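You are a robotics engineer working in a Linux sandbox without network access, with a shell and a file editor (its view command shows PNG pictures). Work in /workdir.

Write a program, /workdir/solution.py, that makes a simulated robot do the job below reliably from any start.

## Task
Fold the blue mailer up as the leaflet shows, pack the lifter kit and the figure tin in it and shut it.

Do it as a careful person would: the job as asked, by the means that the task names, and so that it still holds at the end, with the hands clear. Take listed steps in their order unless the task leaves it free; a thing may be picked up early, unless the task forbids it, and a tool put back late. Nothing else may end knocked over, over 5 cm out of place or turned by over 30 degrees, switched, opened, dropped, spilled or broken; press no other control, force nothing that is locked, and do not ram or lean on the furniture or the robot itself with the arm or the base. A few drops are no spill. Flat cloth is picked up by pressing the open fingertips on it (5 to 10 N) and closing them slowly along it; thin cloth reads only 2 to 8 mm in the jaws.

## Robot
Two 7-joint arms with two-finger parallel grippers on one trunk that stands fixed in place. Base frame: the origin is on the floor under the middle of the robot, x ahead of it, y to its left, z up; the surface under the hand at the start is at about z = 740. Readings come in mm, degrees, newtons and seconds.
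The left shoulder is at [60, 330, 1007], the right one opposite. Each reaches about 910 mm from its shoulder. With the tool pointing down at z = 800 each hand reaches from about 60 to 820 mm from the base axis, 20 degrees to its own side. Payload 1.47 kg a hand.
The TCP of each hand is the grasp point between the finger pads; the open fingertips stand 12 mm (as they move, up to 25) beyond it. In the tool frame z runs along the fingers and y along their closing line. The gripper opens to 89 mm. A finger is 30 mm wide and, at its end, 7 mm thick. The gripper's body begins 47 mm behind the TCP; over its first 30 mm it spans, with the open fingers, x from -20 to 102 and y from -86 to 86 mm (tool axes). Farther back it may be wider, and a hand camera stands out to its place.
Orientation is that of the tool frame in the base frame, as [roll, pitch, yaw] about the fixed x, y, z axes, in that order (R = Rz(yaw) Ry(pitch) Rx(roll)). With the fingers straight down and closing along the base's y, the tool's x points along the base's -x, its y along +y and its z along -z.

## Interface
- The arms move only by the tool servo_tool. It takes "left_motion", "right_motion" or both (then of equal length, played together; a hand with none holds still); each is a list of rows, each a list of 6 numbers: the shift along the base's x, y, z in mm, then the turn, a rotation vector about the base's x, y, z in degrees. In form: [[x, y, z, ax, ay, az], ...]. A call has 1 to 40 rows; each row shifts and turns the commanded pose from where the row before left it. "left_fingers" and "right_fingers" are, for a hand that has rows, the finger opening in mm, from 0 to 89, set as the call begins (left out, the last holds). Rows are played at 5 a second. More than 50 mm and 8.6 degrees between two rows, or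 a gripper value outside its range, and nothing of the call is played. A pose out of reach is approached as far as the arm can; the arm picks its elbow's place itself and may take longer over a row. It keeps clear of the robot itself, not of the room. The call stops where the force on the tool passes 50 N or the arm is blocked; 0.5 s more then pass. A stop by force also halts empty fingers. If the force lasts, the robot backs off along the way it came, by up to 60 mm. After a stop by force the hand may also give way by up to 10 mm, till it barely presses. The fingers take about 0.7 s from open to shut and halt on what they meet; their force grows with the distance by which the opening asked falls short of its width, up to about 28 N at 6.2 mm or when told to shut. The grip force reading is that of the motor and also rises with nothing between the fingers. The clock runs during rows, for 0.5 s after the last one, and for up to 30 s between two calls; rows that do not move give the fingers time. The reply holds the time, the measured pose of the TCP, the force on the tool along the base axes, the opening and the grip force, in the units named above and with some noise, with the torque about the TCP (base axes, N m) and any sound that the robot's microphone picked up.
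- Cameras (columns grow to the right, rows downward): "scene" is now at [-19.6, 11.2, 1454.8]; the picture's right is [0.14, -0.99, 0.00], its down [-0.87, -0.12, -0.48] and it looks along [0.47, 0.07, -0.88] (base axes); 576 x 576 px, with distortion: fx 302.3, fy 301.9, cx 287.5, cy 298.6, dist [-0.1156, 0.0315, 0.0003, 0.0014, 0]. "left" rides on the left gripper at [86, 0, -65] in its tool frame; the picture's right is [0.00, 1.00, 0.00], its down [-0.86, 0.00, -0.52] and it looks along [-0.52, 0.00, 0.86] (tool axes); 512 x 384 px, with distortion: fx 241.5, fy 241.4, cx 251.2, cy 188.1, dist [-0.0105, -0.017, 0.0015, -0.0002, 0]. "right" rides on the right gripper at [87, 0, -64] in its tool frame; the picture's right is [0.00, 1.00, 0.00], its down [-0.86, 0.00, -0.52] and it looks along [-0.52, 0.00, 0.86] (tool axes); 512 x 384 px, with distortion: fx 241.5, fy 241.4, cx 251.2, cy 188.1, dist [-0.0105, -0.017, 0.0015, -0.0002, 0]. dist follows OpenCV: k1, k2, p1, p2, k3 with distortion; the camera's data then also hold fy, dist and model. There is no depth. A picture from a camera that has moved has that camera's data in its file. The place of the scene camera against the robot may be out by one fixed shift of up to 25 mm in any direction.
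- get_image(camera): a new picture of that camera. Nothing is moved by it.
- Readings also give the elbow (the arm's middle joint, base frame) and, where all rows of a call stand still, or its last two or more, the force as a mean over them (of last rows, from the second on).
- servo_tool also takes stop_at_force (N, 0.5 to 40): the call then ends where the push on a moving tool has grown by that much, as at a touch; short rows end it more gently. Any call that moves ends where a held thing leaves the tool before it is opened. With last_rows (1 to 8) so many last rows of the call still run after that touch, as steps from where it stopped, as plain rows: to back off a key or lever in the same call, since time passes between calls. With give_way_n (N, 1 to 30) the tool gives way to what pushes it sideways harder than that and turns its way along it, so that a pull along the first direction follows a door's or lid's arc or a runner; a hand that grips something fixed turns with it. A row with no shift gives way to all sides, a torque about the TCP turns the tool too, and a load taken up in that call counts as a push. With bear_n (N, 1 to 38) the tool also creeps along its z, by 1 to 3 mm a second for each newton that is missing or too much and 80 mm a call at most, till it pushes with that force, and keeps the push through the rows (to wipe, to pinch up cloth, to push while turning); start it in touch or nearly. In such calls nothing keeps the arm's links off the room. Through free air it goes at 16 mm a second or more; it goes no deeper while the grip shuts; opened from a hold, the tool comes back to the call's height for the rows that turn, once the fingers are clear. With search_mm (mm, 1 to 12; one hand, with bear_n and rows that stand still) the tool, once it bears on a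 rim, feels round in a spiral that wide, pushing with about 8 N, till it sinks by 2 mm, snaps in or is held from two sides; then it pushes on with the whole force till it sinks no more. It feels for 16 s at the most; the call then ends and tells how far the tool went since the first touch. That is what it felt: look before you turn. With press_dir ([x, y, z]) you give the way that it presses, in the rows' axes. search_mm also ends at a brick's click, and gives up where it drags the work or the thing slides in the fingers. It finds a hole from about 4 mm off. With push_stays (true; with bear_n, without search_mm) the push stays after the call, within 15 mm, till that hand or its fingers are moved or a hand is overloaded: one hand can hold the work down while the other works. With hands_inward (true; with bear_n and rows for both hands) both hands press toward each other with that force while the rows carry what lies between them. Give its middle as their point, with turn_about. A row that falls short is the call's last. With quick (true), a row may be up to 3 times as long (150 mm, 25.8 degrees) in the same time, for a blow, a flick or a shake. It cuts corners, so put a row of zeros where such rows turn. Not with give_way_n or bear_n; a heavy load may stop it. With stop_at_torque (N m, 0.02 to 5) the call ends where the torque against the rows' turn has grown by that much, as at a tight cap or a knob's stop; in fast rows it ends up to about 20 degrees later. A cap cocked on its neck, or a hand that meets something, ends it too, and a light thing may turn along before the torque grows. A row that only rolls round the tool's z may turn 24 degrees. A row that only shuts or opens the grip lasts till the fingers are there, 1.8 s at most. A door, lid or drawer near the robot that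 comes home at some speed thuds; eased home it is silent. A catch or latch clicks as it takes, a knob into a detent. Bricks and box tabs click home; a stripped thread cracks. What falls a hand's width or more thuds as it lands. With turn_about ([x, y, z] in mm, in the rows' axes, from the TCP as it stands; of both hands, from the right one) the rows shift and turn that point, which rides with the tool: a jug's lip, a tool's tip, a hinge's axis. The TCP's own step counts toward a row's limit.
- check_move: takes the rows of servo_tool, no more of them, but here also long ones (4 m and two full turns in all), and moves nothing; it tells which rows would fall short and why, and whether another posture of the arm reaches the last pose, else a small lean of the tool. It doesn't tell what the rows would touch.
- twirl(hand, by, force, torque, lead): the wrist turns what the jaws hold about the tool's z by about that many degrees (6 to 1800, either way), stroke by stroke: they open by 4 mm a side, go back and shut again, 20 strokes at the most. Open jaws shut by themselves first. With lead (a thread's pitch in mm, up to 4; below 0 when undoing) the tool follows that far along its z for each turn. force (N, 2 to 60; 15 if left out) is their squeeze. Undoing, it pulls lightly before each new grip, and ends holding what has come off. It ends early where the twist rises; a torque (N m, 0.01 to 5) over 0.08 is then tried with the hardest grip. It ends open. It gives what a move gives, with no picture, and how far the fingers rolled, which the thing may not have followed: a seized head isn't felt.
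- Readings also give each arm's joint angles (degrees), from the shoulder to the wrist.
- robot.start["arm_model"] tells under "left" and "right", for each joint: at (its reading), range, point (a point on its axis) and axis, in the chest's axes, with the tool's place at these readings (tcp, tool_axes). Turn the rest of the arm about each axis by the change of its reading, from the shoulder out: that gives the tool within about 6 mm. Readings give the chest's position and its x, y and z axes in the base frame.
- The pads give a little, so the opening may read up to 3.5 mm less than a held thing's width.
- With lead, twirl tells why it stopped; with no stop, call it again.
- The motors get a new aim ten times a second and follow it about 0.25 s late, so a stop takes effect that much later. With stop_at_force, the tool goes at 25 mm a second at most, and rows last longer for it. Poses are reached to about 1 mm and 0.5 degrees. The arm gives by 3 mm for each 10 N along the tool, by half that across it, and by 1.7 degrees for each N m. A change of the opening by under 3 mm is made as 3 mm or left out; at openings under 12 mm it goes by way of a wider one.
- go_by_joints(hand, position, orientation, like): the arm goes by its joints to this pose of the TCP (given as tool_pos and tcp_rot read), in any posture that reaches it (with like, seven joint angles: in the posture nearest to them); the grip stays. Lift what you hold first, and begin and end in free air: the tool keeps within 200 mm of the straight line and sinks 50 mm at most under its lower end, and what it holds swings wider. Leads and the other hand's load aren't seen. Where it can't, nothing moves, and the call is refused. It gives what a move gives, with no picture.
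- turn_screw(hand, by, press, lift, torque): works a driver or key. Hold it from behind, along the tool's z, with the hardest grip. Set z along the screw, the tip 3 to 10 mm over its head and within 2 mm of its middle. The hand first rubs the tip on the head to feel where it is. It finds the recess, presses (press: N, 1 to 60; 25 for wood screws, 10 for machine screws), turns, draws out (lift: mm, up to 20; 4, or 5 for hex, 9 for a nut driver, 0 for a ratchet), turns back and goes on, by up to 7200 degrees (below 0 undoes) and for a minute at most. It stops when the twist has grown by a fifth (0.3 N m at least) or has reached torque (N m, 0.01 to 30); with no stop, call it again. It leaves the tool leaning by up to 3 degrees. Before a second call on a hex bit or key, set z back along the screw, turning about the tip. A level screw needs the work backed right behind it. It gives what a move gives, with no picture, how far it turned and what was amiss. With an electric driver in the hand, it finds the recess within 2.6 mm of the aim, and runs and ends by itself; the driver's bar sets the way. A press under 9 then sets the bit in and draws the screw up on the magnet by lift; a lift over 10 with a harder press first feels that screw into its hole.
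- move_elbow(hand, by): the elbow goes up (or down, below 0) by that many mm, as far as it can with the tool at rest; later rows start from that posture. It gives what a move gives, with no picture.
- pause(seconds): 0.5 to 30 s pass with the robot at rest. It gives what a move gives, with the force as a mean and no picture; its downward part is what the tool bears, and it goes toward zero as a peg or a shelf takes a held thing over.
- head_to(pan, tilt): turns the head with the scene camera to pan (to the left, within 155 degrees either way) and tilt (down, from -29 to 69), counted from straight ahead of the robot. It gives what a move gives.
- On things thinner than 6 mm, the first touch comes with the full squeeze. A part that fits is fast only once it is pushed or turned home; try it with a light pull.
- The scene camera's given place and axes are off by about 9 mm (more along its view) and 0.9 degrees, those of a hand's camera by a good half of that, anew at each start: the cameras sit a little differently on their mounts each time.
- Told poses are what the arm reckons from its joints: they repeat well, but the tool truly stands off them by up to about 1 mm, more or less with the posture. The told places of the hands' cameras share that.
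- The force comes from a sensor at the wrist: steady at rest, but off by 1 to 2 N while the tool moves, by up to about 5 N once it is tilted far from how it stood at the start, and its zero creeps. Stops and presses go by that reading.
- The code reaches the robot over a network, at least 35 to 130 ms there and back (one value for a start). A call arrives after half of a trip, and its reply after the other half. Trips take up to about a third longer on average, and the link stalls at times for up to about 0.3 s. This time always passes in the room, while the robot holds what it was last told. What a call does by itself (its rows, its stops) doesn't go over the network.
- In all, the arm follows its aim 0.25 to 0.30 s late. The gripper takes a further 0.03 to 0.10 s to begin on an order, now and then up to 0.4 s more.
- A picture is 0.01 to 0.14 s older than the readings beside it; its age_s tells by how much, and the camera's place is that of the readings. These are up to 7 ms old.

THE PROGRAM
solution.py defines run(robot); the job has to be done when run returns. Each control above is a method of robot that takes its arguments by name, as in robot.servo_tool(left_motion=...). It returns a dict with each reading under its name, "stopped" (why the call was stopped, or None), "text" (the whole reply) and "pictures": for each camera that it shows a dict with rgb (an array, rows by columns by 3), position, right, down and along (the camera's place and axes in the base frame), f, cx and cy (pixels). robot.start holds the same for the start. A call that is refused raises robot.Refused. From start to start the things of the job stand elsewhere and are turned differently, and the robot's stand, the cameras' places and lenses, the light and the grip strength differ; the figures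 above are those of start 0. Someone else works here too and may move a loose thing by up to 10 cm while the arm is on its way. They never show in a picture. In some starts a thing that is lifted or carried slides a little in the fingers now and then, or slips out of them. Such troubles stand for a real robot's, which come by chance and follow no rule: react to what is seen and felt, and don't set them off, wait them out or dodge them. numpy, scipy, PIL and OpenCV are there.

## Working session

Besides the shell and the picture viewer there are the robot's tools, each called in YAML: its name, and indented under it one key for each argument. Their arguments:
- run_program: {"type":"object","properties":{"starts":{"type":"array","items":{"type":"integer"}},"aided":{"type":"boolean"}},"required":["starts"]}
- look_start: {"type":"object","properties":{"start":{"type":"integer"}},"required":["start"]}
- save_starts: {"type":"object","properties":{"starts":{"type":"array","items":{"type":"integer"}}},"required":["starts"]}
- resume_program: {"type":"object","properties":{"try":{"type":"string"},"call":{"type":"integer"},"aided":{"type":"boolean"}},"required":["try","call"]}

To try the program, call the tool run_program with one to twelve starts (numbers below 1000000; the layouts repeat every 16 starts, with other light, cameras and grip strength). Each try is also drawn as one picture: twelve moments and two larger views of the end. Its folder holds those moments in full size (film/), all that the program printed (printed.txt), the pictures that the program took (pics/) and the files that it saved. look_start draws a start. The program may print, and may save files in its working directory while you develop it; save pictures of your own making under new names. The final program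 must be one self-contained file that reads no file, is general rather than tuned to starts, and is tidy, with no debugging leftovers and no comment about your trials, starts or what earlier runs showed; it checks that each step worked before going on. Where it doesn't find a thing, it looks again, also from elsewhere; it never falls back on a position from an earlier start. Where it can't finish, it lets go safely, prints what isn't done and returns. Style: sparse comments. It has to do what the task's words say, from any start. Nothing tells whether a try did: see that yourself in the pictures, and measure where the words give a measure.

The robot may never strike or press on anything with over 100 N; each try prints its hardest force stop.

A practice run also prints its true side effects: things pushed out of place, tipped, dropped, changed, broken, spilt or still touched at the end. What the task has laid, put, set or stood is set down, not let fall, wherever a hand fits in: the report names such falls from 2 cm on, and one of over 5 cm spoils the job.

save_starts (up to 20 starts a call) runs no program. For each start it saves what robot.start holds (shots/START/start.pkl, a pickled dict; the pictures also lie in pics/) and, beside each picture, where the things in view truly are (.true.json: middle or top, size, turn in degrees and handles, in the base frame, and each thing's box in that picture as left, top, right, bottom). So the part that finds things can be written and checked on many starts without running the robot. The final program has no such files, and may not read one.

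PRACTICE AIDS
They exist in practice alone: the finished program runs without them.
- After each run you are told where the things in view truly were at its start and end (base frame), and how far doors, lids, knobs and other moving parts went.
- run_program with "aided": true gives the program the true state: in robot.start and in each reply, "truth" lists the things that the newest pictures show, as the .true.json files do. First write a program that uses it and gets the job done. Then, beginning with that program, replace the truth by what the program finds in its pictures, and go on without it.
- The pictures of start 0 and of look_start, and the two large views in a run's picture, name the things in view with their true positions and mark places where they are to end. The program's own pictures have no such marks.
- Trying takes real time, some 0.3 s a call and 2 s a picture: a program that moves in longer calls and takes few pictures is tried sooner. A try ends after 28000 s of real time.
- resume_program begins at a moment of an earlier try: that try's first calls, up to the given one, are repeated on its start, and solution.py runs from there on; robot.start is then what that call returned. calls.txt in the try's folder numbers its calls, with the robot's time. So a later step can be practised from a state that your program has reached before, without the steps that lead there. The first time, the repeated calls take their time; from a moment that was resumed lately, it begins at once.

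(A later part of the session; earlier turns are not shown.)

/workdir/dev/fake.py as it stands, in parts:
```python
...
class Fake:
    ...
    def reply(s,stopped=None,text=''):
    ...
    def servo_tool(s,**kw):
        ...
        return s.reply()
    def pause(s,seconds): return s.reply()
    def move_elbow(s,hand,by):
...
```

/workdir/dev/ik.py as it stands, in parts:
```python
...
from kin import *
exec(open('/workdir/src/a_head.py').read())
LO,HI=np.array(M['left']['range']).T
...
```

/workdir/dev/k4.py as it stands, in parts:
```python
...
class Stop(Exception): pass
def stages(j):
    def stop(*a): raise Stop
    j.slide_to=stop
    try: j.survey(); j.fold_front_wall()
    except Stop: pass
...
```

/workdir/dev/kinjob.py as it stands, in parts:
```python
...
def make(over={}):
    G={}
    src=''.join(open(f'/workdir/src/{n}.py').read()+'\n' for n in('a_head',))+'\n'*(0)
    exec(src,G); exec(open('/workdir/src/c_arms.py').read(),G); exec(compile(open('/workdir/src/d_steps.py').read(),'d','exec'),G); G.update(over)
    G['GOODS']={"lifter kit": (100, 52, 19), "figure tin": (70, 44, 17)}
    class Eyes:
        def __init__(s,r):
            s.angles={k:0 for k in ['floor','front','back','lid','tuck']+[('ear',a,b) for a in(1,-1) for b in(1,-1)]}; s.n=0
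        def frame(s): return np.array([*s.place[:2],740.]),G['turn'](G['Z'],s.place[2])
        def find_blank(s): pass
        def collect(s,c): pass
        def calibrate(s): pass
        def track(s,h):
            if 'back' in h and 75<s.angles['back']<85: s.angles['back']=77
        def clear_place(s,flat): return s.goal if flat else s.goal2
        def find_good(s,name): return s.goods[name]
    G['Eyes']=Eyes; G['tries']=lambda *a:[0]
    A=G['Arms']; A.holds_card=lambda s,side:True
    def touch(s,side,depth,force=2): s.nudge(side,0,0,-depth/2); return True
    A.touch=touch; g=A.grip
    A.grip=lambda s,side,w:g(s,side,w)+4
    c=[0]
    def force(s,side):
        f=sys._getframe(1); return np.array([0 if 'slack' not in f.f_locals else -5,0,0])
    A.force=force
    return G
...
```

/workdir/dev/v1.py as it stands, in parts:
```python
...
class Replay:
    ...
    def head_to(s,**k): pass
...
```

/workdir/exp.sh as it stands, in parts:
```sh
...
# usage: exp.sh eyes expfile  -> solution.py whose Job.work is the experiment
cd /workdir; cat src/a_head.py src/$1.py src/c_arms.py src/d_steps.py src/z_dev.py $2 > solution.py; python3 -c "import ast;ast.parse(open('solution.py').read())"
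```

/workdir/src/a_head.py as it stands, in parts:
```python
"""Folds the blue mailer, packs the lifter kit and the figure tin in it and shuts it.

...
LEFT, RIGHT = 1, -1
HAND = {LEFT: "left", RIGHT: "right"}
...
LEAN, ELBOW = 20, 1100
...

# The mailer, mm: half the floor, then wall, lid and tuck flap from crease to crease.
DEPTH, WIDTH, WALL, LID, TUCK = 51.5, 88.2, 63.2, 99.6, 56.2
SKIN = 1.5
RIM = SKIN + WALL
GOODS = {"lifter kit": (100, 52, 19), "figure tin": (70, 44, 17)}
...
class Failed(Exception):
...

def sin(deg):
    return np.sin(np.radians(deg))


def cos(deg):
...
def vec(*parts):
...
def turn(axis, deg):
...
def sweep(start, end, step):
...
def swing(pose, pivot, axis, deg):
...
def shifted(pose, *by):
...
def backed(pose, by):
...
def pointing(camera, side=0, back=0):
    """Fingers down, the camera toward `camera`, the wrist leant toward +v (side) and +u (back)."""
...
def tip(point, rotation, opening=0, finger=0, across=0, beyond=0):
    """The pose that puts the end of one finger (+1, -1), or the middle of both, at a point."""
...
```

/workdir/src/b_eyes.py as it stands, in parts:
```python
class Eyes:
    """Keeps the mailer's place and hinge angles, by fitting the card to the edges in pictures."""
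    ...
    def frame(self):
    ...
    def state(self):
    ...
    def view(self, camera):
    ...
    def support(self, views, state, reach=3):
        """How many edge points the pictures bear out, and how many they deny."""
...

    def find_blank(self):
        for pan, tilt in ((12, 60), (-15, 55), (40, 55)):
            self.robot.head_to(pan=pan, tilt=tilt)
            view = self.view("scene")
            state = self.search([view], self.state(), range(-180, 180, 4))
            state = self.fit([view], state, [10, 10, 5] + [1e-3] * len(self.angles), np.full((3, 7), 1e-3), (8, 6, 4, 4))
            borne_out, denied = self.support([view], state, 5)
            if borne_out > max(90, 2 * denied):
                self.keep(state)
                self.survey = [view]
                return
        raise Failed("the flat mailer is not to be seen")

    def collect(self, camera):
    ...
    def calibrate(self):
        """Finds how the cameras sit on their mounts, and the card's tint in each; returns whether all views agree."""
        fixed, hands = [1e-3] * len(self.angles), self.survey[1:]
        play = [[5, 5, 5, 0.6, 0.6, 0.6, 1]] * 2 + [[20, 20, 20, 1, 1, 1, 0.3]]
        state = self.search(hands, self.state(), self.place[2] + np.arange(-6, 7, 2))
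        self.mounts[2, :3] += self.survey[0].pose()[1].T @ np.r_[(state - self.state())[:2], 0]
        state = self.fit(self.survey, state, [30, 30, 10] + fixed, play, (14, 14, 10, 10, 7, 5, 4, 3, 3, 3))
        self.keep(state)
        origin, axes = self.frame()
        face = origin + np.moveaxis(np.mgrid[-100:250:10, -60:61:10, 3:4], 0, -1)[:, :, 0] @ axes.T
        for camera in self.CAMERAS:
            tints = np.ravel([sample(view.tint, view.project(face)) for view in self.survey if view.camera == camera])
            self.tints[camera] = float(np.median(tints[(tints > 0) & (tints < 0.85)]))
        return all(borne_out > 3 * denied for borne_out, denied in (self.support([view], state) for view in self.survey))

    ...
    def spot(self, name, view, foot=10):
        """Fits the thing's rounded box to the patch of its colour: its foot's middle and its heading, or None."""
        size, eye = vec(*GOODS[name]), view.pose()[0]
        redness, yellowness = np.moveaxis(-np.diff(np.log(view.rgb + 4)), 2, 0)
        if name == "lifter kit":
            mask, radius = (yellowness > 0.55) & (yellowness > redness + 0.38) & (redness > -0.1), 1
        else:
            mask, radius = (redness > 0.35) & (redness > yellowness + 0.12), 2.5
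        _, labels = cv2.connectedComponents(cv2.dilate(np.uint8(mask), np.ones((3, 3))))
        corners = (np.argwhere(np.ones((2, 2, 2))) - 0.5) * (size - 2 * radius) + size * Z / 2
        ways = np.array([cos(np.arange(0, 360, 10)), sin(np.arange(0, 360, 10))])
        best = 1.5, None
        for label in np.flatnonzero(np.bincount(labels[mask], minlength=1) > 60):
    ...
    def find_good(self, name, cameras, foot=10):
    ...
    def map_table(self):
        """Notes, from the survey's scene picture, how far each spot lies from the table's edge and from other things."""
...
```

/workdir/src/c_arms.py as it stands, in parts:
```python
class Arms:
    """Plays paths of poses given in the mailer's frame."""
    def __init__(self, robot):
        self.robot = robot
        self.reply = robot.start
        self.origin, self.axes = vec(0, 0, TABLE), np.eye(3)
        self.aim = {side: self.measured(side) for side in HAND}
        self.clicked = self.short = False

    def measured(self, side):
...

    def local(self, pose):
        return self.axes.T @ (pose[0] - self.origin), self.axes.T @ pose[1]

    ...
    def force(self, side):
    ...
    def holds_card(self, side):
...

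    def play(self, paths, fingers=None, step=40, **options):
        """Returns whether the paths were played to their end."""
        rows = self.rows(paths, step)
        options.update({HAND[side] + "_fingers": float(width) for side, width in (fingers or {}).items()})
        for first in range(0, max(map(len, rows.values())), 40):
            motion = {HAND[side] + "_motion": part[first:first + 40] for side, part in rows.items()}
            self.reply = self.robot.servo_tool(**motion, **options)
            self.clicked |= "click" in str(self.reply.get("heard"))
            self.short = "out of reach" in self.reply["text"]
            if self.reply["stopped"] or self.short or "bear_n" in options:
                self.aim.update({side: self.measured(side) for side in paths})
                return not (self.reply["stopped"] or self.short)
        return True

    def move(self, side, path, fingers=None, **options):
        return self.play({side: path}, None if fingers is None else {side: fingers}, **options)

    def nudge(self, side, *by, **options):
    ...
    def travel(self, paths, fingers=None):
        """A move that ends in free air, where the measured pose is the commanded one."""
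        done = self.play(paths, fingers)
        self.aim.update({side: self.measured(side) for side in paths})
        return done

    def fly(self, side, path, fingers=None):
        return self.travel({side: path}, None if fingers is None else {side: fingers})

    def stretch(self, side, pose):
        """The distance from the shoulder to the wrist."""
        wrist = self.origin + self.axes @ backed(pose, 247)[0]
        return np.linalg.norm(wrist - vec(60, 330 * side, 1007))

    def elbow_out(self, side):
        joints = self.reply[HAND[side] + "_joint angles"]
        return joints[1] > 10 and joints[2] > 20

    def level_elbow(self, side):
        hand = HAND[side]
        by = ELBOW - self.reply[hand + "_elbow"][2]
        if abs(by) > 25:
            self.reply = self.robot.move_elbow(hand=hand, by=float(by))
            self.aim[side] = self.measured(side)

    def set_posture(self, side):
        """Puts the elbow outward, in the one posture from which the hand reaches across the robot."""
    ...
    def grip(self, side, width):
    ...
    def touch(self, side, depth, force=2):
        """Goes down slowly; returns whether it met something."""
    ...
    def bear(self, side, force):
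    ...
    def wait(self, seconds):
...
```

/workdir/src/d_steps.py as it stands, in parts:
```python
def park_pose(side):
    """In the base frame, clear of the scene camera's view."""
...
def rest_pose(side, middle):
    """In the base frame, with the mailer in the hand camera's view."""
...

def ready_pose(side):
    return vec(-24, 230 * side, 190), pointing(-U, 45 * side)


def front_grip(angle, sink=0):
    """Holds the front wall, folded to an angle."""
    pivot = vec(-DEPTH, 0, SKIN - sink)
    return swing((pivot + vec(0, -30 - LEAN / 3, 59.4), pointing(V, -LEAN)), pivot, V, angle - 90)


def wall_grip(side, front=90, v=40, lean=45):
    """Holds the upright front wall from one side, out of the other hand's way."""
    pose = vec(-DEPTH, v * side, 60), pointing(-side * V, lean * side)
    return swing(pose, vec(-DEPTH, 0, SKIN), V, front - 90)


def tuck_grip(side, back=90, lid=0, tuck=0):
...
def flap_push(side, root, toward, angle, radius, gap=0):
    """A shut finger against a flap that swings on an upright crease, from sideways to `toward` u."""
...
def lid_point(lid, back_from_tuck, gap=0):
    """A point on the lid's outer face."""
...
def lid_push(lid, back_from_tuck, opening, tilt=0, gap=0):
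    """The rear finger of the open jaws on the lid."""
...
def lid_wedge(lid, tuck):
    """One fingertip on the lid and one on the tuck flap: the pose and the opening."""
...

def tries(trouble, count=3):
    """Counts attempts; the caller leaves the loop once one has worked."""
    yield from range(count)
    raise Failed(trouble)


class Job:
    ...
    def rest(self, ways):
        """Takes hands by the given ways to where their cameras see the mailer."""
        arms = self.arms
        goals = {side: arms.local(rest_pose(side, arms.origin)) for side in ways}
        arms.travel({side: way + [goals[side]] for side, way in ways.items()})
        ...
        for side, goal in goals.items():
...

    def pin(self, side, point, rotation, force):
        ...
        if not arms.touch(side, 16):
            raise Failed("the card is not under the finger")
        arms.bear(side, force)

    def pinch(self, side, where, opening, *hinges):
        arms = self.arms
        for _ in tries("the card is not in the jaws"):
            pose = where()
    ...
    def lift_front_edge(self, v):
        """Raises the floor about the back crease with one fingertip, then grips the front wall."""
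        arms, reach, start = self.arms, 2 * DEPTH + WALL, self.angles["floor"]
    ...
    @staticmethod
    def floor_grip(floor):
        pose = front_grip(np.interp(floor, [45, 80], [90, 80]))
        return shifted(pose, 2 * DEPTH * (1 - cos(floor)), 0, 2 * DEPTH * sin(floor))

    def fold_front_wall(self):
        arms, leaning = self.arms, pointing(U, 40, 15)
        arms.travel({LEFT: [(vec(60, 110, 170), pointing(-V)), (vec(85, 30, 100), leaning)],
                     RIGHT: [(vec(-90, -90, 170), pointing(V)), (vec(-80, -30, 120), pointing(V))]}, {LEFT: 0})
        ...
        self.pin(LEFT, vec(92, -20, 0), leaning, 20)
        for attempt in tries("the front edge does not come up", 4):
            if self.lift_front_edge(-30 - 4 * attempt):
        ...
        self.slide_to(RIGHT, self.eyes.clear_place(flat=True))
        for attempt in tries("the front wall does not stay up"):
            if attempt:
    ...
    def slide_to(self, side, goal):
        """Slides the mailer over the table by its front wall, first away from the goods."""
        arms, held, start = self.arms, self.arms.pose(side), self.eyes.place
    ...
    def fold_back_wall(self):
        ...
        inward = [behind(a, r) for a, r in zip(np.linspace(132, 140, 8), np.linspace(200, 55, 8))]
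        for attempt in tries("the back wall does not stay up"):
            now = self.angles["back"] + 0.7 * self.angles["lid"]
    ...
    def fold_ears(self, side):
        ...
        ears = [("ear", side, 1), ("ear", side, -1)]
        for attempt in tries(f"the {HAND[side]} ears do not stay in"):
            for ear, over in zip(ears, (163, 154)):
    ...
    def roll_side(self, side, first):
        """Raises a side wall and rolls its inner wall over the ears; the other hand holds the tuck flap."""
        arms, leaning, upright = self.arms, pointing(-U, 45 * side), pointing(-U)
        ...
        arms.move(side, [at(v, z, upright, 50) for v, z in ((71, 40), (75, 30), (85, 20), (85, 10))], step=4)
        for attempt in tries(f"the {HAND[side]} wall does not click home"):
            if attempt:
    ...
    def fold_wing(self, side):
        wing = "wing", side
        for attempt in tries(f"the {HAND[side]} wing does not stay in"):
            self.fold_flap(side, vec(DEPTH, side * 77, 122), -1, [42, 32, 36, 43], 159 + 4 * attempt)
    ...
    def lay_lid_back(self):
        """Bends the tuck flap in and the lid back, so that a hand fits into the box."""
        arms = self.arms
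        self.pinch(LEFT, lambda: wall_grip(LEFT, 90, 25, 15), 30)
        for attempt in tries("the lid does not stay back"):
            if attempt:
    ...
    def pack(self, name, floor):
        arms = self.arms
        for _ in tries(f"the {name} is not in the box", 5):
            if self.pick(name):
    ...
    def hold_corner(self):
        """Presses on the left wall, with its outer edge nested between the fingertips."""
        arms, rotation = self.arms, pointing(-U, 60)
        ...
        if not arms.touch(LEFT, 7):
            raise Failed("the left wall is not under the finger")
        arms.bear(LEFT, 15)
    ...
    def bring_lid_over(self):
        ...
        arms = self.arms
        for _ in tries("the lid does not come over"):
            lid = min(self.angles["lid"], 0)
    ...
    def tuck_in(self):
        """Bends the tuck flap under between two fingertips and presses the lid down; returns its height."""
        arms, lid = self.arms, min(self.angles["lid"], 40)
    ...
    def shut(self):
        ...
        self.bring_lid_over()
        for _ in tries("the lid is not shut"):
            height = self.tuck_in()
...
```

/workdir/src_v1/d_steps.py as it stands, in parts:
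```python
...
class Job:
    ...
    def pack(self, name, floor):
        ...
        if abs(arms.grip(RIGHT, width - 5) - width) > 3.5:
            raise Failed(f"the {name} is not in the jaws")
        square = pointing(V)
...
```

```bash
cd /workdir; cp -r src src_v2; python3 - <<'EOF'
import re
p='src/c_arms.py'; s=open(p).read()
old=s[s.index("    def play(self"):s.index("    def move(self")]
new='''    def play(self, paths, fingers=None, step=40, slack=15, **options):
        """Returns whether the paths were played to their end, or False after a touch that was asked for."""
        rows, short = self.rows(paths, step), False
        options.update({HAND[side] + "_fingers": float(width) for side, width in (fingers or {}).items()})
        for first in range(0, max(map(len, rows.values())), 40):
            motion = {HAND[side] + "_motion": part[first:first + 40] for side, part in rows.items()}
            self.reply = self.robot.servo_tool(**motion, **options)
            self.clicked |= "click" in str(self.reply.get("heard"))
            short |= "out of reach" in self.reply["text"]
            if self.reply["stopped"]:
                break
        stopped = self.reply["stopped"]
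        gap = max(np.linalg.norm(self.measured(side)[0] - self.aim[side][0]) for side in paths)
        if stopped or short or "bear_n" in options:
            self.settle(*paths)
        if stopped and not (fingers if "left the tool" in stopped else "stop_at_force" in options):
            raise Failed(stopped)
        if short and not stopped and gap > slack:
            raise Failed("a pose is out of the arm's reach")
        return not stopped

'''
s=s.replace(old,new)
s=s.replace('''    def local(self, pose):''','''    def settle(self, *sides):
        self.aim.update({side: self.measured(side) for side in sides})

    def local(self, pose):''')
s=s.replace("        self.clicked = self.short = False","        self.clicked = False")
s=s.replace('''        done = self.play(paths, fingers)
        self.aim.update({side: self.measured(side) for side in paths})
        return done
''','''        self.play(paths, fingers, slack=60)
        self.settle(*paths)
''')
s=s.replace("        return self.travel({side: path}","        self.travel({side: path}")
s=s.replace(s[s.index("    def stretch(self"):s.index("    def elbow_out")],"")
s=s.replace("            self.aim[side] = self.measured(side)\n","            self.settle(side)\n").replace("        self.aim[side] = self.measured(side)\n","        self.settle(side)\n")
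s=s.rstrip()+"\n\n\n"
open(p,'w').write(s)

p='src/b_eyes.py'; s=open(p).read()
s=s.replace('''    def find_blank(self):
        for pan''','''    def find_blank(self):
        self.mounts[:] = 0
        for pan''')
s=s.replace("fixed, hands = [1e-3] * len(self.angles), self.survey[1:]","fixed, hands = [1e-3] * len(self.angles), self.survey[1:-1]")
open(p,'w').write(s)
EOF
cat > /tmp/job.py <<'EOF'
class Job:
    def __init__(self, robot):
        self.robot, self.arms, self.eyes = robot, Arms(robot), Eyes(robot)
        self.angles = self.eyes.angles
        self.attempt, self.holder, self.laden = 0, None, False

    def look(self, *hinges):
        if not self.eyes.track(hinges):
            raise Failed("the mailer is not to be seen")
        self.arms.origin, self.arms.axes = self.eyes.frame()

    def confirm(self, *hinges):
        before = self.eyes.place
        self.look(*hinges)
        require(np.abs(self.eyes.place - before).max() < 12, "the mailer has moved")

    def park(self, *sides):
        self.arms.travel({side: [self.arms.local(park_pose(side))] for side in sides}, dict.fromkeys(sides, 89))

    def rest(self, ways):
        """Takes hands by the given ways to where their cameras see the mailer."""
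        arms = self.arms
        goals = {side: arms.local(rest_pose(side, arms.origin)) for side in ways}
        arms.travel({side: way + [goals[side]] for side, way in ways.items()})
        arms.travel({side: [goal] * 2 for side, goal in goals.items()}, dict.fromkeys(ways, 89))
        for side, goal in goals.items():
            if not arms.elbow_out(side):
                arms.fly(side, [shifted(goal, 0, 0, 90)])
                arms.set_posture(side)
                arms.fly(side, [goal])
            arms.level_elbow(side)

    def pin(self, side, point, rotation, force):
        arms = self.arms
        arms.fly(side, [tip(point + 30 * Z, rotation), tip(point + 11 * Z, rotation)], 0)
        require(arms.touch(side, 16), "the card is not under the finger")
        arms.bear(side, force)
        self.confirm("back")

    def pinch(self, side, where, opening, *hinges):
        arms = self.arms
        arms.fly(side, [shifted(backed(where(), 70), 0, 0, 20), backed(where(), 55)], opening)
        self.confirm(*hinges)
        arms.move(side, [backed(where(), 45), where()])
        arms.grip(side, 0)
        require(arms.holds_card(side), "the card is not in the jaws")

    def let_go(self, side, opening):
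        self.arms.grip(side, opening)
        self.holder = None if side == self.holder else self.holder
        away = backed(self.arms.pose(side), 70)
        self.rest({side: [away, (vec(away[0][0], 170 * side, 270), away[1])]})

    def retreat(self):
        """Sets down what the hand carries, lets go of everything and draws both hands back."""
        arms = self.arms
        arms.settle(*HAND)
        if self.laden and arms.opening(RIGHT) > 30:
            arms.touch(RIGHT, 100, 3)
        self.laden = False
        for side in RIGHT, LEFT:
            if np.linalg.norm(arms.aim[side][0] - rest_pose(side, arms.origin)[0]) > 20:
                self.let_go(side, min(arms.opening(side) + 20, 89))

    def take_stock(self):
        loose = [name for name in self.angles if name not in self.eyes.fixed]
        if not self.eyes.track(loose):
            self.park(LEFT, RIGHT)
            self.look(*loose)
        self.arms.origin, self.arms.axes = self.eyes.frame()
        self.rest({LEFT: [], RIGHT: []})
        self.look()

    def survey(self):
        arms = self.arms
        self.park(LEFT, RIGHT)
        for side in HAND:
            arms.set_posture(side)
            arms.level_elbow(side)
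        for _ in range(3):
            self.eyes.find_blank()
            for side in HAND:
                for pose in survey_poses(side, self.eyes.frame()[0]):
                    arms.fly(side, [arms.local(pose)])
                    self.eyes.collect(HAND[side])
                self.park(side)
            self.eyes.collect("scene")
            if self.eyes.calibrate():
                self.eyes.map_table()
                return self.take_stock()
        raise Failed("the cameras do not agree on the mailer")

    def slide_to(self, side, goal):
        """Slides the mailer over the table by its front wall, first away from the goods."""
        arms, held, start = self.arms, self.arms.pose(side), self.eyes.place
        aside = start + np.r_[arms.axes[:2, 1] * 20, 0]
        path = []
        for place in [aside] + [aside + (goal - aside) * k for k in sweep(0, 1, 0.1)]:
            axes = turn(Z, place[2])
            path.append(arms.local((vec(*place[:2], arms.origin[2]) + axes @ held[0], axes @ held[1])))
        arms.move(side, path, step=15)
        self.eyes.place = goal
        self.confirm("back")

    def lift_front_edge(self, v):
        """Raises the floor about the back crease with one fingertip, then grips the front wall."""
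        arms, reach, start = self.arms, 2 * DEPTH + WALL, self.angles["floor"]

        def under(angle, push, beyond, opening=85):
            lean = np.interp(angle, [35, 70], [0, LEAN])
            rotation = turn(V, np.interp(angle, [35, 80], [-3, -10])) @ pointing(V, -lean)
            point = DEPTH - reach * cos(angle) + push, v, SKIN + reach * sin(angle)
            return tip(point, rotation, opening, -1, beyond=beyond)

        flat = start < 2.5
        start = 0 if flat else start
        above = under(start, -6, -3 if flat else 6)
        arms.fly(RIGHT, [shifted(above, 0, 0, 30), above], 85)
        if flat:
            arms.touch(RIGHT, 7, 1.5)
            arms.nudge(RIGHT, 0, 0, -1)
        slack = arms.force(RIGHT)[0]
        arms.nudge(RIGHT, 7, 0, 0, step=2)
        for _ in range(5):
            if slack - arms.force(RIGHT)[0] > 3.5:
                break
            arms.nudge(RIGHT, 1.5, 0, 0)
        push, _, height = arms.pose(RIGHT)[0] - under(start, 0, 0)[0]

        def lifting(angle):
            return under(angle, np.interp(angle, [0, 20, 40, 80], [push, push + 2, push + 2, 3]),
                         np.interp(angle, [35, 80], [-height, 24]))

        arms.move(RIGHT, [lifting(start + a) for a in np.r_[0.3, 0.7, 1.2, 2:13]], step=8)
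        if slack - arms.force(RIGHT)[0] < 1.5:
            return False
        arms.move(RIGHT, [lifting(a) for a in np.r_[sweep(start + 12, 40, 1.5), sweep(40, 80, 3)]], step=12)
        arms.move(RIGHT, [under(80, 3, 24, 50)] * 3, 50)
        arms.move(RIGHT, [floor_grip(80)] * 4, 0, step=8)
        return arms.holds_card(RIGHT)

    def raise_front_wall(self):
        """Takes the flat front wall by its faces and lowers the floor again, which leaves the wall upright."""
        arms, leaning = self.arms, pointing(U, 40, 15)
        arms.travel({LEFT: [(vec(60, 110, 170), pointing(-V)), (vec(85, 30, 100), leaning)],
                     RIGHT: [(vec(-90, -90, 170), pointing(V)), (vec(-80, -30, 120), pointing(V))]}, {LEFT: 0})
        self.confirm()
        self.pin(LEFT, vec(92, -20, 0), leaning, 20)
        for v in -30, -34, -38:
            if self.lift_front_edge(v):
                break
            arms.fly(RIGHT, [shifted(arms.pose(RIGHT), -10, 0, 30), (vec(-90, -30, 170), pointing(V))], 85)
            self.confirm("floor")
        self.angles["floor"] = 0
        require(arms.holds_card(RIGHT), "the front edge does not come up")
        arms.wait(2)
        arms.move(RIGHT, [floor_grip(a) for a in sweep(80, 45, 4)])
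        self.rest({LEFT: [shifted(arms.pose(LEFT), 0, 20, 40), (vec(70, 200, 160), leaning),
                          (vec(70, 230, 240), pointing(U - V, 40))]})
        arms.move(RIGHT, [floor_grip(a) for a in sweep(45, 0, 5)])
        self.angles.update(front=90, back=33)

    def fold_front_wall(self):
        arms = self.arms
        if self.angles["front"] < 45:
            self.raise_front_wall()
        else:
            self.pinch(RIGHT, lambda: front_grip(self.angles["front"]), 40, "front")
            arms.move(RIGHT, [front_grip(a) for a in sweep(self.angles["front"], 90, 4)])
            self.angles["front"] = 90
        self.look("back")
        self.slide_to(RIGHT, self.eyes.clear_place(flat=True))
        over = 147 + 2 * self.attempt
        arms.move(RIGHT, [front_grip(a, np.interp(a, [138, 147], [0, 4]))
                          for a in np.r_[sweep(90, 138, 4), sweep(138, over, 2)]])
        arms.wait(4 + 3 * self.attempt)
        arms.move(RIGHT, [front_grip(a) for a in sweep(over, 87, 6)])
        self.let_go(RIGHT, 40)
        self.angles.update(front=86, back=30)
        self.look("front", "back")
        require(self.angles["front"] > 74, "the front wall does not stay up")

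    def fold_back_wall(self):
        arms, leaning = self.arms, pointing(-U, -40)

        def behind(angle, radius=200):
            point = (DEPTH + radius * cos(angle) + SKIN * sin(angle), -20,
                     SKIN + radius * sin(angle) - SKIN * cos(angle))
            return tip(point, pointing(-U, 20, np.interp(radius, [60, 200], [15, 0])), across=15)

        def beyond(height=None):
            now = self.angles["back"] + 0.7 * self.angles["lid"]
            end = DEPTH + (WALL + LID + TUCK) * cos(now) + 12
            return tip((end, -20, height or 205 * sin(max(now - 15, 10))), pointing(-U, 20), across=15)

        inward = [behind(a, r) for a, r in zip(np.linspace(132, 140, 8), np.linspace(200, 55, 8))]
        arms.travel({RIGHT: [(vec(-10, -170, 110), leaning)],
                     LEFT: [(vec(120, 150, 260), pointing(-U - V, 30)), beyond(230)]}, {LEFT: 0, RIGHT: 0})
        self.pin(RIGHT, vec(0, -138, 0), leaning, 18)
        start = max(self.angles["back"] + 0.7 * self.angles["lid"] - 15, 10)
        arms.move(LEFT, [beyond()] + [behind(a, np.interp(a, [15, 40], [205, 200])) for a in sweep(start, 132, 4)]
                  + inward + [behind(a, 55) for a in sweep(140, 149 + 2 * self.attempt, 3)])
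        arms.wait(4 + 3 * self.attempt)
        arms.move(LEFT, inward[::-1] + [behind(a) for a in sweep(132, 75, 8)])
        self.rest({LEFT: [(vec(140, 60, 290), pointing(-U, 20)), (vec(100, 220, 290), pointing(-U - V, 30))],
                   RIGHT: [shifted(arms.pose(RIGHT), 0, -10, 40), ready_pose(RIGHT)]})
        self.angles["back"] = 80
        self.look("front", "back")
        require(self.angles["back"] > 70, "the back wall does not stay up")

    def fold_flap(self, side, root, toward, radii, over):
        def pushing(angle, gap=0):
            radius = np.interp(angle, [0, 60, 90, 137], radii)
            return flap_push(side, root, toward, angle, radius, gap)

        arms, start = self.arms, pushing(0, 14)
        arms.fly(side, [ready_pose(side), shifted(start, 0, 70 * side, 50), shifted(start, 0, 40 * side, 0)], 0)
        arms.move(side, [start])
        arms.move(side, [pushing(a) for a in np.r_[0, sweep(0, over + 4 * self.attempt, 6)]], step=8)
        arms.wait(3 + 2 * self.attempt)
        arms.fly(side, [pushing(a) for a in sweep(over, 84, 12)]
                 + [shifted(pushing(84), 0, 60 * side, 35), ready_pose(side)])

    def fold_ears(self, side):
        ears = ("ear", side, 1), ("ear", side, -1)
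        self.pinch(-side, lambda: wall_grip(-side, self.angles["front"]), 55, "front")
        self.arms.move(-side, [wall_grip(-side)], step=4)
        self.angles["front"] = 90
        self.look("back")
        if side == RIGHT:
            self.park(RIGHT)
            for name in GOODS:
                self.eyes.find_good(name, ["scene"])
            self.slide_to(LEFT, self.eyes.clear_place(flat=False))
            self.rest({RIGHT: []})
        for ear, over in zip(ears, (163, 154)):
            if self.angles[ear] < 76:
                self.fold_flap(side, vec(ear[2] * DEPTH, side * 85, 15), -ear[2], [36, 28, 32, 43], over)
                self.angles[ear] = 85
        self.rest({side: []})
        self.let_go(-side, 50)
        self.look("front", "back", *ears)
        require(min(self.angles[ear] for ear in ears) >= 76, f"the {HAND[side]} ears do not stay in")

    def hold_tuck(self, side):
        def now(share=1):
            back, lid, tuck = (self.angles[name] for name in ("back", "lid", "tuck"))
            return tuck_grip(side, 90 + share * (back - 90), share * lid, share * tuck)

        if self.holder == side:
            return
        if self.holder:
            self.let_go(self.holder, 70)
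            self.look("lid")
        self.pinch(side, now, 70)
        self.holder = side
        self.arms.move(side, [now(share) for share in sweep(1, 0, 0.2)])
        self.angles.update(back=90, lid=0, tuck=0)
        self.look()

    def roll_side(self, side):
        """Raises a side wall and rolls its inner wall over the ears; the other hand holds the tuck flap."""
        arms, leaning, upright = self.arms, pointing(-U, 45 * side), pointing(-U)
        strips = [(name, side) for name in ("outer", "top", "inner")]

        def at(v, z, rotation, opening=0, finger=0):
            return tip((-24, side * v, z), rotation, opening, finger)

        def raising(angle, opening=0):
            return at(WIDTH + 113 * cos(angle) + 5 * sin(angle),
                      SKIN + 113 * sin(angle) - 5 * cos(angle) * min(1, angle / 45), leaning, opening, -side)

        def rolling(angle):
            radius, gap = np.interp(angle, [90, 180], [50, 42]), np.interp(angle, [90, 180], [SKIN, 3])
            rotation = pointing(-U, side * np.interp(angle, [90, 170], [45, 0]))
            return at(WIDTH + radius * cos(angle) + gap * sin(angle),
                      RIM + radius * sin(angle) - gap * cos(angle), rotation, 50, -side)

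        self.hold_tuck(-side)
        held, steep = arms.pose(-side), pointing(-U, 30 * side)
        pivot, roll = (WIDTH, 6.5) if ("outer", -side) in self.eyes.fixed else (220, 4.5)
        arms.fly(side, [ready_pose(side), at(236, 60, steep)], 0)
        arms.play({side: [at(236, 12, steep)], -side: [swing(held, vec(0, -side * pivot, 0), U, side * roll)]}, step=15)
        arms.move(side, [at(218, 9, pointing(-U, 42 * side)), at(200, 8, leaning)], step=15)
        arms.move(-side, [shifted(held, 0, 0, -2)], step=5)
        arms.move(side, [raising(a) for a in sweep(4, 75, 4)])
        arms.move(side, [raising(75, w) for w in (17, 34, 50)] + [raising(a, 50) for a in sweep(75, 84, 3)], 50)
        arms.move(side, [rolling(a) for a in sweep(80, 180, 4)])
        arms.clicked = False
        arms.move(side, [at(v, z, upright, 50) for v, z in ((71, 40), (75, 30), (85, 20), (85, 10))], step=4)
        for attempt in range(3):
            if attempt:
                arms.move(side, [at(85, 80, upright, 50)] * 3 + [at(85, 10, upright, 50)], 50, step=10)
            for v, width in ((83, 28), (83, 16), (85, 0)):
                arms.move(side, [at(v, 10, upright, 50)] * 4, width)
            require(7.5 < arms.opening(side) < 12, f"the {HAND[side]} wall is not between the jaws")
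            arms.grip(side, 40)
            arms.fly(side, [at(85, 80, upright, 40)])
            arms.grip(side, 0)
            arms.move(side, [shifted(at(85, 71, upright), 8 * attempt, 0, 0)])
            arms.nudge(side, 0, 0, -11 - attempt, step=1.5)
            arms.fly(side, [at(85, 85, upright)])
            if arms.clicked:
                break
        self.rest({side: [at(85, 110, upright), (vec(-24, 230 * side, 200), upright)]})
        arms.move(-side, [held])
        locked = strips + [("ear", side, 1), ("ear", side, -1)]
        self.angles.update(dict.fromkeys(locked + ["front", "back"], 90))
        self.look(strips[0])
        require(arms.clicked and self.angles[strips[0]] > 80, f"the {HAND[side]} wall does not click home")
        locked += ["front", "back"] * (("outer", -side) in self.eyes.fixed)
        self.angles.update(dict.fromkeys(locked, 90))
        self.eyes.fixed.update(locked)

    def fold_wing(self, side):
        wing = "wing", side
        self.hold_tuck(-side)
        self.fold_flap(side, vec(DEPTH, side * 77, 122), -1, [42, 32, 36, 43], 159)
        self.rest({side: []})
        self.angles[wing] = 89
        self.look(wing)
        require(self.angles[wing] > 81, f"the {HAND[side]} wing does not stay in")

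    def lay_lid_back(self):
        """Bends the tuck flap in and the lid back, so that a hand fits into the box."""
        def bend(*stages):
            arms.move(RIGHT, [tuck_grip(RIGHT, 90, *angles) for start, end in zip(stages, stages[1:])
                              for angles in np.linspace(start, end, 2 + int(np.abs(np.subtract(start, end)).max() / 4))])

        arms = self.arms
        self.pinch(LEFT, lambda: wall_grip(LEFT, 90, 25, 15), 30)
        if self.holder != RIGHT:
            self.pinch(RIGHT, lambda: tuck_grip(RIGHT, 90, self.angles["lid"], self.angles["tuck"]), 50, "lid", "tuck")
        bend((self.angles["lid"], self.angles["tuck"]), (-85, 85), (-103, 135))
        arms.wait(4 + 3 * self.attempt)
        bend((-103, 135), (-47, 72))
        self.let_go(RIGHT, 50)
        self.let_go(LEFT, 25)
        self.angles.update(lid=-49, tuck=73)
        self.look("lid", "tuck")
        require(self.angles["lid"] < -36 and self.angles["tuck"] > 58, "the lid does not stay back")

    def where_is(self, name):
        """The middle of the thing's underside and the way to hold it."""
        foot, heading = self.eyes.goods[name]
        heading = (heading + 45) % 180 - 45
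        return self.arms.local((foot, pointing(vec(cos(heading), sin(heading), 0))))

    def seek(self, name):
        self.park(RIGHT)
        for pan, tilt in (12, 60), (-25, 55), (-50, 55):
            self.robot.head_to(pan=pan, tilt=tilt)
            if self.eyes.find_good(name, ["scene", "right", "left"]):
                break
        else:
            self.eyes.goods[name] = None
        self.robot.head_to(pan=12, tilt=60)
        require(self.eyes.goods[name], f"the {name} is not to be seen")

    def pick(self, name):
        arms, (_, width, height) = self.arms, GOODS[name]
        if self.attempt or not self.eyes.goods[name]:
            self.seek(name)
        foot, rotation = self.where_is(name)
        for hover in 170, 65, 65, 65:
            arms.fly(RIGHT, [tip(foot + hover * Z, rotation)], width + 16)
            require(self.eyes.find_good(name, ["right"]), f"the {name} is not where it was")
            before, (foot, fresh) = foot, self.where_is(name)
            rotation = fresh if hover > 100 or fresh[:, 0] @ rotation[:, 0] > 0 else turn(Z, 180) @ fresh
            if hover < 100 and np.linalg.norm((foot - before)[:2]) < 5:
                break
        grasp = tip(foot + (height - 10) * Z, rotation, width)
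        arms.move(RIGHT, [shifted(grasp, 0, 0, 25)])
        require(arms.move(RIGHT, [grasp], step=5, stop_at_force=6), f"the fingers do not fit round the {name}")
        require(abs(arms.grip(RIGHT, width - 5) - width) < 3.5, f"the {name} is not in the jaws")

    def put_in(self, name, floor):
        arms, (_, width, height) = self.arms, GOODS[name]
        square, lift = pointing(V), height - 10
        (u, v, _), rotation = arms.pose(RIGHT)
        way = [((u, v, 36), rotation), ((-30, min(v, -185), 36), square), ((-30, -175, 36), square),
               ((-30, -160, 80), square), ((-30, -10, 80), square), ((0, 0, 76), square), ((0, 0, floor + 18), square)]
        self.laden = True
        arms.move(RIGHT, [tip(point + lift * Z, turned, width) for point, turned in way], step=20)
        require(abs(arms.opening(RIGHT) - width) < 3.5, f"the {name} has slipped out")
        arms.move(RIGHT, [tip((0, 0, max(18, floor + lift - 2)), square, width)], step=2, stop_at_force=3)
        arms.grip(RIGHT, width + 5)
        self.laden = False
        arms.move(RIGHT, [tip((0, 0, 80), square, width)], step=20)
        self.rest({RIGHT: [tip((-30, -10, 110), square), (vec(-30, -10, 200), square)]})

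    def lies_in_box(self, name, floor):
        if not self.eyes.find_good(name, ["right", "left", "scene"], floor):
            return False
        foot, rotation = self.where_is(name)
        span = np.abs(rotation[:2, :2]) @ GOODS[name][:2] / 2
        return (np.abs(foot[:2] - (5, 0)) + span < (48, 76)).all() and foot[2] < floor + 12

    def pack(self, name, floor):
        if self.attempt and self.lies_in_box(name, floor):
            return
        self.pick(name)
        self.put_in(name, floor)
        self.look()
        require(self.lies_in_box(name, floor), f"the {name} is not in the box")

    def hold_corner(self):
        """Presses on the left wall, with its outer edge nested between the fingertips."""
        arms, rotation = self.arms, pointing(-U, 60)

        def at(v, z):
            return tip((0, v, z), rotation, 10, np.sign(rotation[2, 1]))

        arms.fly(LEFT, [ready_pose(LEFT), at(150, 110), at(100, RIM + 4)], 10)
        arms.move(LEFT, [at(82.7, RIM + 4)], step=4)
        require(arms.touch(LEFT, 7), "the left wall is not under the finger")
        arms.bear(LEFT, 15)
        arms.wait(1)
        self.confirm("lid", "tuck")

    def bring_lid_over(self):
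        def behind(lid, gap=0):
            point = lid_point(lid, 15) if lid > 0 else lid_point(lid, 0, -SKIN) + vec(2 + gap, 0, -15)
            return tip(point, pointing(-U, -25), across=15)

        arms, lid = self.arms, min(self.angles["lid"], 0)
        start = behind(lid, 14)
        arms.fly(RIGHT, [(vec(40, -150, 260), pointing(V - U)), (vec(*start[0][:2], 250), start[1]), start], 0)
        arms.move(RIGHT, [behind(a) for a in sweep(lid - 3, 76, 4)])
        arms.wait(3 + 2 * self.attempt)
        self.rest({RIGHT: [behind(a) for a in sweep(76, 15, 8)] + [shifted(behind(15), 0, 0, 70)]})
        self.angles["lid"] = 31
        self.look("lid", "tuck")
        require(self.angles["lid"] > 18, "the lid does not come over")

    def tuck_in(self):
        """Bends the tuck flap under between two fingertips and presses the lid down; returns its height."""
        arms, lid = self.arms, min(self.angles["lid"], 40)
        start = lid_push(lid, 22, 80, gap=9)
        arms.fly(RIGHT, [shifted(start, 0, -60, 80), shifted(start, 0, 0, 50), start], 80)
        arms.move(RIGHT, [lid_push(lid + (48 - lid) * k, 22 + 16 * k, 80, -14 * k) for k in sweep(0, 1, 0.15)])
        for tuck in (68, 85, 102, 118):
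            pose, opening = lid_wedge(48, tuck)
            arms.move(RIGHT, [pose] * 2, opening)
        arms.move(RIGHT, [lid_wedge(a, 118)[0] for a in sweep(48, 68, 2)])
        pose, opening = lid_wedge(69, 100)
        arms.move(RIGHT, [pose] * 2, opening)
        arms.move(RIGHT, [lid_push(71, 38, 60)] * 2, 60)
        down = arms.move(RIGHT, [lid_push(a, 38, 60, -5) for a in sweep(71, 90, 2)], stop_at_force=10)
        arms.nudge(RIGHT, 0, 0, 28)
        if down or arms.position(RIGHT)[2] < 125:
            arms.fly(RIGHT, [tip((-38, 0, RIM + 22), pointing(V))] * 3 + [tip((-38, 0, RIM + 12), pointing(V))], 0)
            arms.touch(RIGHT, 16, 6)
            arms.wait(2)
        return arms.position(RIGHT)[2] - 24.5

    def shut(self):
        arms = self.arms
        self.hold_corner()
        if self.angles["lid"] <= 18:
            self.bring_lid_over()
        height = self.tuck_in()
        self.rest({RIGHT: [shifted(arms.pose(RIGHT), 0, 0, 60), (vec(-30, -150, 220), pointing(V))]})
        self.rest({LEFT: [shifted(arms.pose(LEFT), 0, 15, 20), ready_pose(LEFT)]})
        self.angles.update(lid=91, tuck=89)
        self.look("lid")
        require(height < RIM + 3 and self.angles["lid"] > 80, "the lid is not shut")

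    def insist(self, step, *arguments):
        """Runs a step; after trouble it lets go, measures the mailer anew and tries again."""
        for self.attempt in range(4):
            try:
                if self.attempt:
                    self.take_stock()
                return step(*arguments)
            except (Failed, self.robot.Refused) as trouble:
                print("Trouble:", trouble)
                self.retreat()
        raise Failed("it has not worked in four attempts")

    def work(self):
        steps = [("front wall", self.fold_front_wall), ("back wall", self.fold_back_wall),
                 ("right ears", self.fold_ears, RIGHT), ("left ears", self.fold_ears, LEFT),
                 ("left wall", self.roll_side, LEFT), ("right wall", self.roll_side, RIGHT),
                 ("right wing", self.fold_wing, RIGHT), ("left wing", self.fold_wing, LEFT),
                 ("tuck flap", self.lay_lid_back), ("packing the kit", self.pack, "lifter kit", 3),
                 ("packing the tin", self.pack, "figure tin", 22), ("shutting the lid", self.shut)]
        try:
            self.survey()
            while steps:
                self.insist(*steps[0][1:])
                steps.pop(0)
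        except (Failed, self.robot.Refused) as trouble:
            print(f"Not done ({trouble}):", ", ".join(step[0] for step in steps))


def run(robot):
    Job(robot).work()
EOF
python3 - <<'EOF'
s=open('/workdir/src/d_steps.py').read()
head=s[:s.index("def tries(")]
head=head.replace('''def ready_pose(side):''','''def survey_poses(side, middle):
    """In the base frame, three views of the flat mailer from different sides."""
    for camera, sideways, back in (-U - side * V / 3, 10, 0), (U - side * V / 2, 10, -15), (-side * V, 31, 0):
        rotation = pointing(camera, side * sideways, back)
        position = middle + vec(20, 0, 0) - rotation @ (vec(86, 0, -65) + 300 * vec(-0.52, 0, 0.86))
        stretch = (position - 247 * rotation[:, 2] - vec(60, 330 * side, 0)) * vec(1, 1, 0)
        yield position - stretch * max(0, 1 - 540 / np.linalg.norm(stretch)), rotation


def ready_pose(side):''')
head=head.replace('''def wall_grip(''','''def floor_grip(floor):
    """Holds the front wall while the floor is raised about the back crease."""
    pose = front_grip(np.interp(floor, [45, 80], [90, 80]))
    return shifted(pose, 2 * DEPTH * (1 - cos(floor)), 0, 2 * DEPTH * sin(floor))


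def wall_grip(''')
open('/workdir/src/d_steps.py','w').write(head+open('/tmp/job.py').read())
p='/workdir/src/a_head.py'; s=open(p).read()
s=s.replace('''def sin(deg):''','''def require(condition, trouble):
    if not condition:
        raise Failed(trouble)


def sin(deg):''')
open(p,'w').write(s)
EOF
cat > src/z_dev.py <<'EOF'


# ---- development shim ----
import sys, pickle, time
np.set_printoptions(precision=1, suppress=True, linewidth=200)
def truth_name(h):
    if isinstance(h,str): return {'front':'front wall','back':'back wall','lid':'lid','tuck':'tuck flap','floor':'blue mailer'}[h]
    s=HAND[h[1]]
    if h[0]=='ear': return f"{s} {'back' if h[2]>0 else 'front'} ear"
    return s+' '+{'outer':'outer wall','top':'wall top','inner':'inner wall','wing':'lid wing'}[h[0]]
def short(h): return h if isinstance(h,str) else h[0][:3]+'LR'[h[1]<0]+('' if len(h)<3 else 'bf'[h[2]<0])
class Spy:
    def __init__(s,robot):
        s.r=robot; s.start=robot.start; s.Refused=robot.Refused; s.n=0; s.rec=[]; s.log=[]; s.job=None; s.T={}; s.stamp={}; s.looks=[]
    def where(s):
        f=sys._getframe(2); w=[]
        while f:
            if f.f_locals.get('self').__class__.__name__=='Job' and f.f_code.co_name not in('look','insist','work','track'): w.append(f'{f.f_code.co_name}:{f.f_lineno}')
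            f=f.f_back
        return '<'.join(w[:1]+w[1:][-1:])
    def __getattr__(s,name):
        def call(**kw):
            try: o=getattr(s.r,name)(**kw)
            except s.Refused as e: print('!!Refused',name,str(e)[:200]); raise
            s.n+=1; w=s.where()
            if name=='get_image':
                T={t['name'].replace('blue mailer ',''):t for t in o.get('truth') or []}; s.T.update(T); s.stamp.update({k:s.n for k in T})
                s.rec.append(dict(n=s.n,cam=kw['camera'],where=w,truth=T,angles=dict(s.job.angles),place=np.array(s.job.eyes.place),reply={k:v for k,v in o.items() if k.startswith(('left_','right_'))}))
                if o.get('heard'): print(s.n,'heard',o['heard'])
            elif name in('go_by_joints','move_elbow'): print(s.n,w,name,kw['hand'],np.round(o[kw['hand']+'_joint angles']).astype(int),o[kw['hand']+'_elbow'],'!!'+o['stopped'] if o['stopped'] else '')
            elif name=='servo_tool':
                s.log.append(dict(n=s.n,where=w,kw=kw,o={k:v for k,v in o.items() if k not in('pictures','truth')}))
                a=s.job.arms; t=''
                for side,h in HAND.items():
                    if h+'_motion' in kw:
                        p=a.axes.T@(np.array(o[h+'_tool_pos'])-a.origin)
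                        t+=f" {h[0]}{p} e{p-a.pose(side)[0]} F{a.axes.T@o[h+'_ft_force']} w{o[h+'_gripper_width']} j{np.round(o[h+'_joint angles']).astype(int)}"
                x=[l for l in o['text'].split('\n') if 'out of reach' in l or 'heard' in l]
                st=o['stopped'] and ('touch' if 'stop_at_force' in kw and 'limit' not in o['stopped'] and 'left the' not in o['stopped'] else '!!'+o['stopped'][:110])
                print(s.n,w,t,st or '',*['!!'+l[:200] if 'reach' in l else l for l in x])
            return o
        return call
_track=Eyes.track
def track(self,h):
    s=self.robot; before=self.state(); t0=time.process_time(); r=_track(self,h)
    new={k:t for k,t in s.T.items() if s.stamp[k]>s.n-3}; m=new.get('blue mailer')
    err=m and np.r_[self.place[:2]-m['centre'][:2],self.place[2]-m['yaw']-90]
    tr={k:new.get(truth_name(k),{}).get('now',np.nan) for k in self.angles}
    s.looks.append(dict(n=s.n,before=before,after=self.state(),hinges=list(h),fixed=set(self.fixed),mounts=self.mounts.copy(),tints=dict(self.tints),truth=new,ok=r))
    print(s.n,'LOOK' if r else '!!LOOK',s.where(),self.place,'err',err,'q',np.round(self.quality).astype(int),' '.join(f"{short(k)}{'*'*(k in h)}={a:.0f}/{tr[k]:.0f}" for k,a in self.angles.items() if (k in h and (len(h)<6 or abs(a)>4)) or abs(a-tr[k])>5),m and m['tilt'] and f"tilt={m['tilt']}" or '',f'{time.process_time()-t0:.0f}s')
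    return r
Eyes.track=track
_spot=Eyes.spot
def spot(self,name,view,foot=10):
    f=_spot(self,name,view,foot); t=self.robot.T.get(name)
    print(self.robot.n,'SPOT',name,view.camera,f and (f[0],round(f[1]%180)),f'miss {self.miss:.2f}','err',f and t and (f[0]-t['centre']+[0,0,t['size'][2]/2],round((f[1]-t['yaw']+90)%180-90,1)))
    return f
Eyes.spot=spot
_cal=Eyes.calibrate
def calibrate(self):
    r=_cal(self); print('CALIB',r,self.place,self.mounts.round(1).tolist(),{k:round(v,2) for k,v in self.tints.items()},[tuple(int(x) for x in self.support([v],self.state())) for v in self.survey]); return r
Eyes.calibrate=calibrate
_clear=Eyes.clear_place
def clear_place(self,flat):
    r=_clear(self,flat); print('PLACE',flat,self.place,'->',r); return r
Eyes.clear_place=clear_place
_init=Job.__init__
def init(self,robot): robot.job=self; _init(self,robot)
Job.__init__=init
_run=run
def run(robot):
    s=Spy(robot)
    try: _run(s)
    finally:
        for k in('rec','log','looks'): pickle.dump(getattr(s,k),open(k+'.pkl','wb'))
        print('.'*1500)
EOF
cat > build.sh <<'EOF'
#!/bin/sh
# usage: build.sh [dev] [experiment file]
cd /workdir; cat src/a_head.py src/b_model.py src/b_eyes.py src/c_arms.py src/d_steps.py ${1:+src/z_dev.py} $2 > solution.py; python3 -c "import ast;ast.parse(open('solution.py').read())"
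EOF
rm exp.sh src/b_truth.py; for f in a_head b_model b_eyes c_arms; do python3 -c "
p='/workdir/src/$f.py'; s=open(p).read().rstrip()+'\n\n\n'; open(p,'w').write(s)"; done; ./build.sh dev; wc solution.py; python3 -m pyflakes solution.py 2>&1 | head
```

```text
 1266  7206 62892 solution.py
python3.13: No module named pyflakes
```

```bash
cd /workdir; python3 - <<'EOF'
p='dev/kinjob.py'; s=open(p).read()
a=s.index("    class Eyes:"); b=s.index("    A=G['Arms']")
s=s[:a]+'''    class Eyes:
        def __init__(s,r):
            s.angles=dict.fromkeys(G['cut_out'](),0); s.n=0; s.fixed={'floor'}
        def frame(s): return np.array([*s.place[:2],740.]),G['turn'](G['Z'],s.place[2])
        def find_blank(s): pass
        def collect(s,c): pass
        def map_table(s): pass
        def calibrate(s): return True
        def track(s,h):
            if 'back' in h and 75<s.angles['back']<85: s.angles['back']=77
            return True
        def clear_place(s,flat): return s.goal if flat else s.goal2
        def find_good(s,name,cams,foot=10):
            if foot!=10: s.goods[name]=(np.r_[s.place[:2],740+foot],s.place[2]+90)
            return True
    G['Eyes']=Eyes
'''+s[b:]
s=s.replace("exec(src,G); ","exec(src,G); exec(open('/workdir/src/b_model.py').read(),G); ")
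s=s.replace("    A.grip=lambda s,side,w:g(s,side,w)+4\n","""    A.grip=lambda s,side,w:g(s,side,w)+4
    A.opening=lambda s,side:{'roll_side':9,'put_in':s.reply['right_gripper_width']+4}.get(sys._getframe(1).f_code.co_name,s.reply[G['HAND'][side]+'_gripper_width'])
    mv=A.move
    def move(s,side,path,fingers=None,**o): return mv(s,side,path,fingers,**o)
""")
s=s.replace("def stages","def stages")
open(p,'w').write(s)
p='dev/fake.py'; s=open(p).read()
s=s.replace("    def pause(s,seconds)","    def head_to(s,pan,tilt): return s.reply()\n    def pause(s,seconds)")
open(p,'w').write(s)
EOF
python3 dev/kinjob.py "[(395,160,0),(360,200,0)]"
```

```text
Trouble: the lid is not shut
Trouble: the lid is not shut
Trouble: the lid is not shut
Trouble: the lid is not shut
Not done (it has not worked in four attempts): shutting the lid
(395, 160, 0) 2092 1.0
    r pick:442<pack:478 swivel
    r pick:449<pack:478 swivel
    r pick:450<pack:478 swivel
    r pick:451<pack:478 swivel
    r put_in:460<pack:479 swivel
    r put_in:462<pack:479 swivel
    r put_in:463<pack:479 swivel
    r put_in:465<pack:479 swivel
    r rest:100<put_in:466 swivel
    l hold_corner:491<shut:535 j2
    l hold_corner:492<shut:535 j2
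    l hold_corner:493<shut:535 j2
Trouble: the lid is not shut
Trouble: the lid is not shut
Trouble: the lid is not shut
Trouble: the lid is not shut
Not done (it has not worked in four attempts): shutting the lid
(360, 200, 0) 2100 1.0
    l hold_corner:490<shut:535 j2
    l hold_corner:491<shut:535 j2
    l hold_corner:492<shut:535 j2
    l hold_corner:493<shut:535 j2
    l rest:100<shut:540 j2
```

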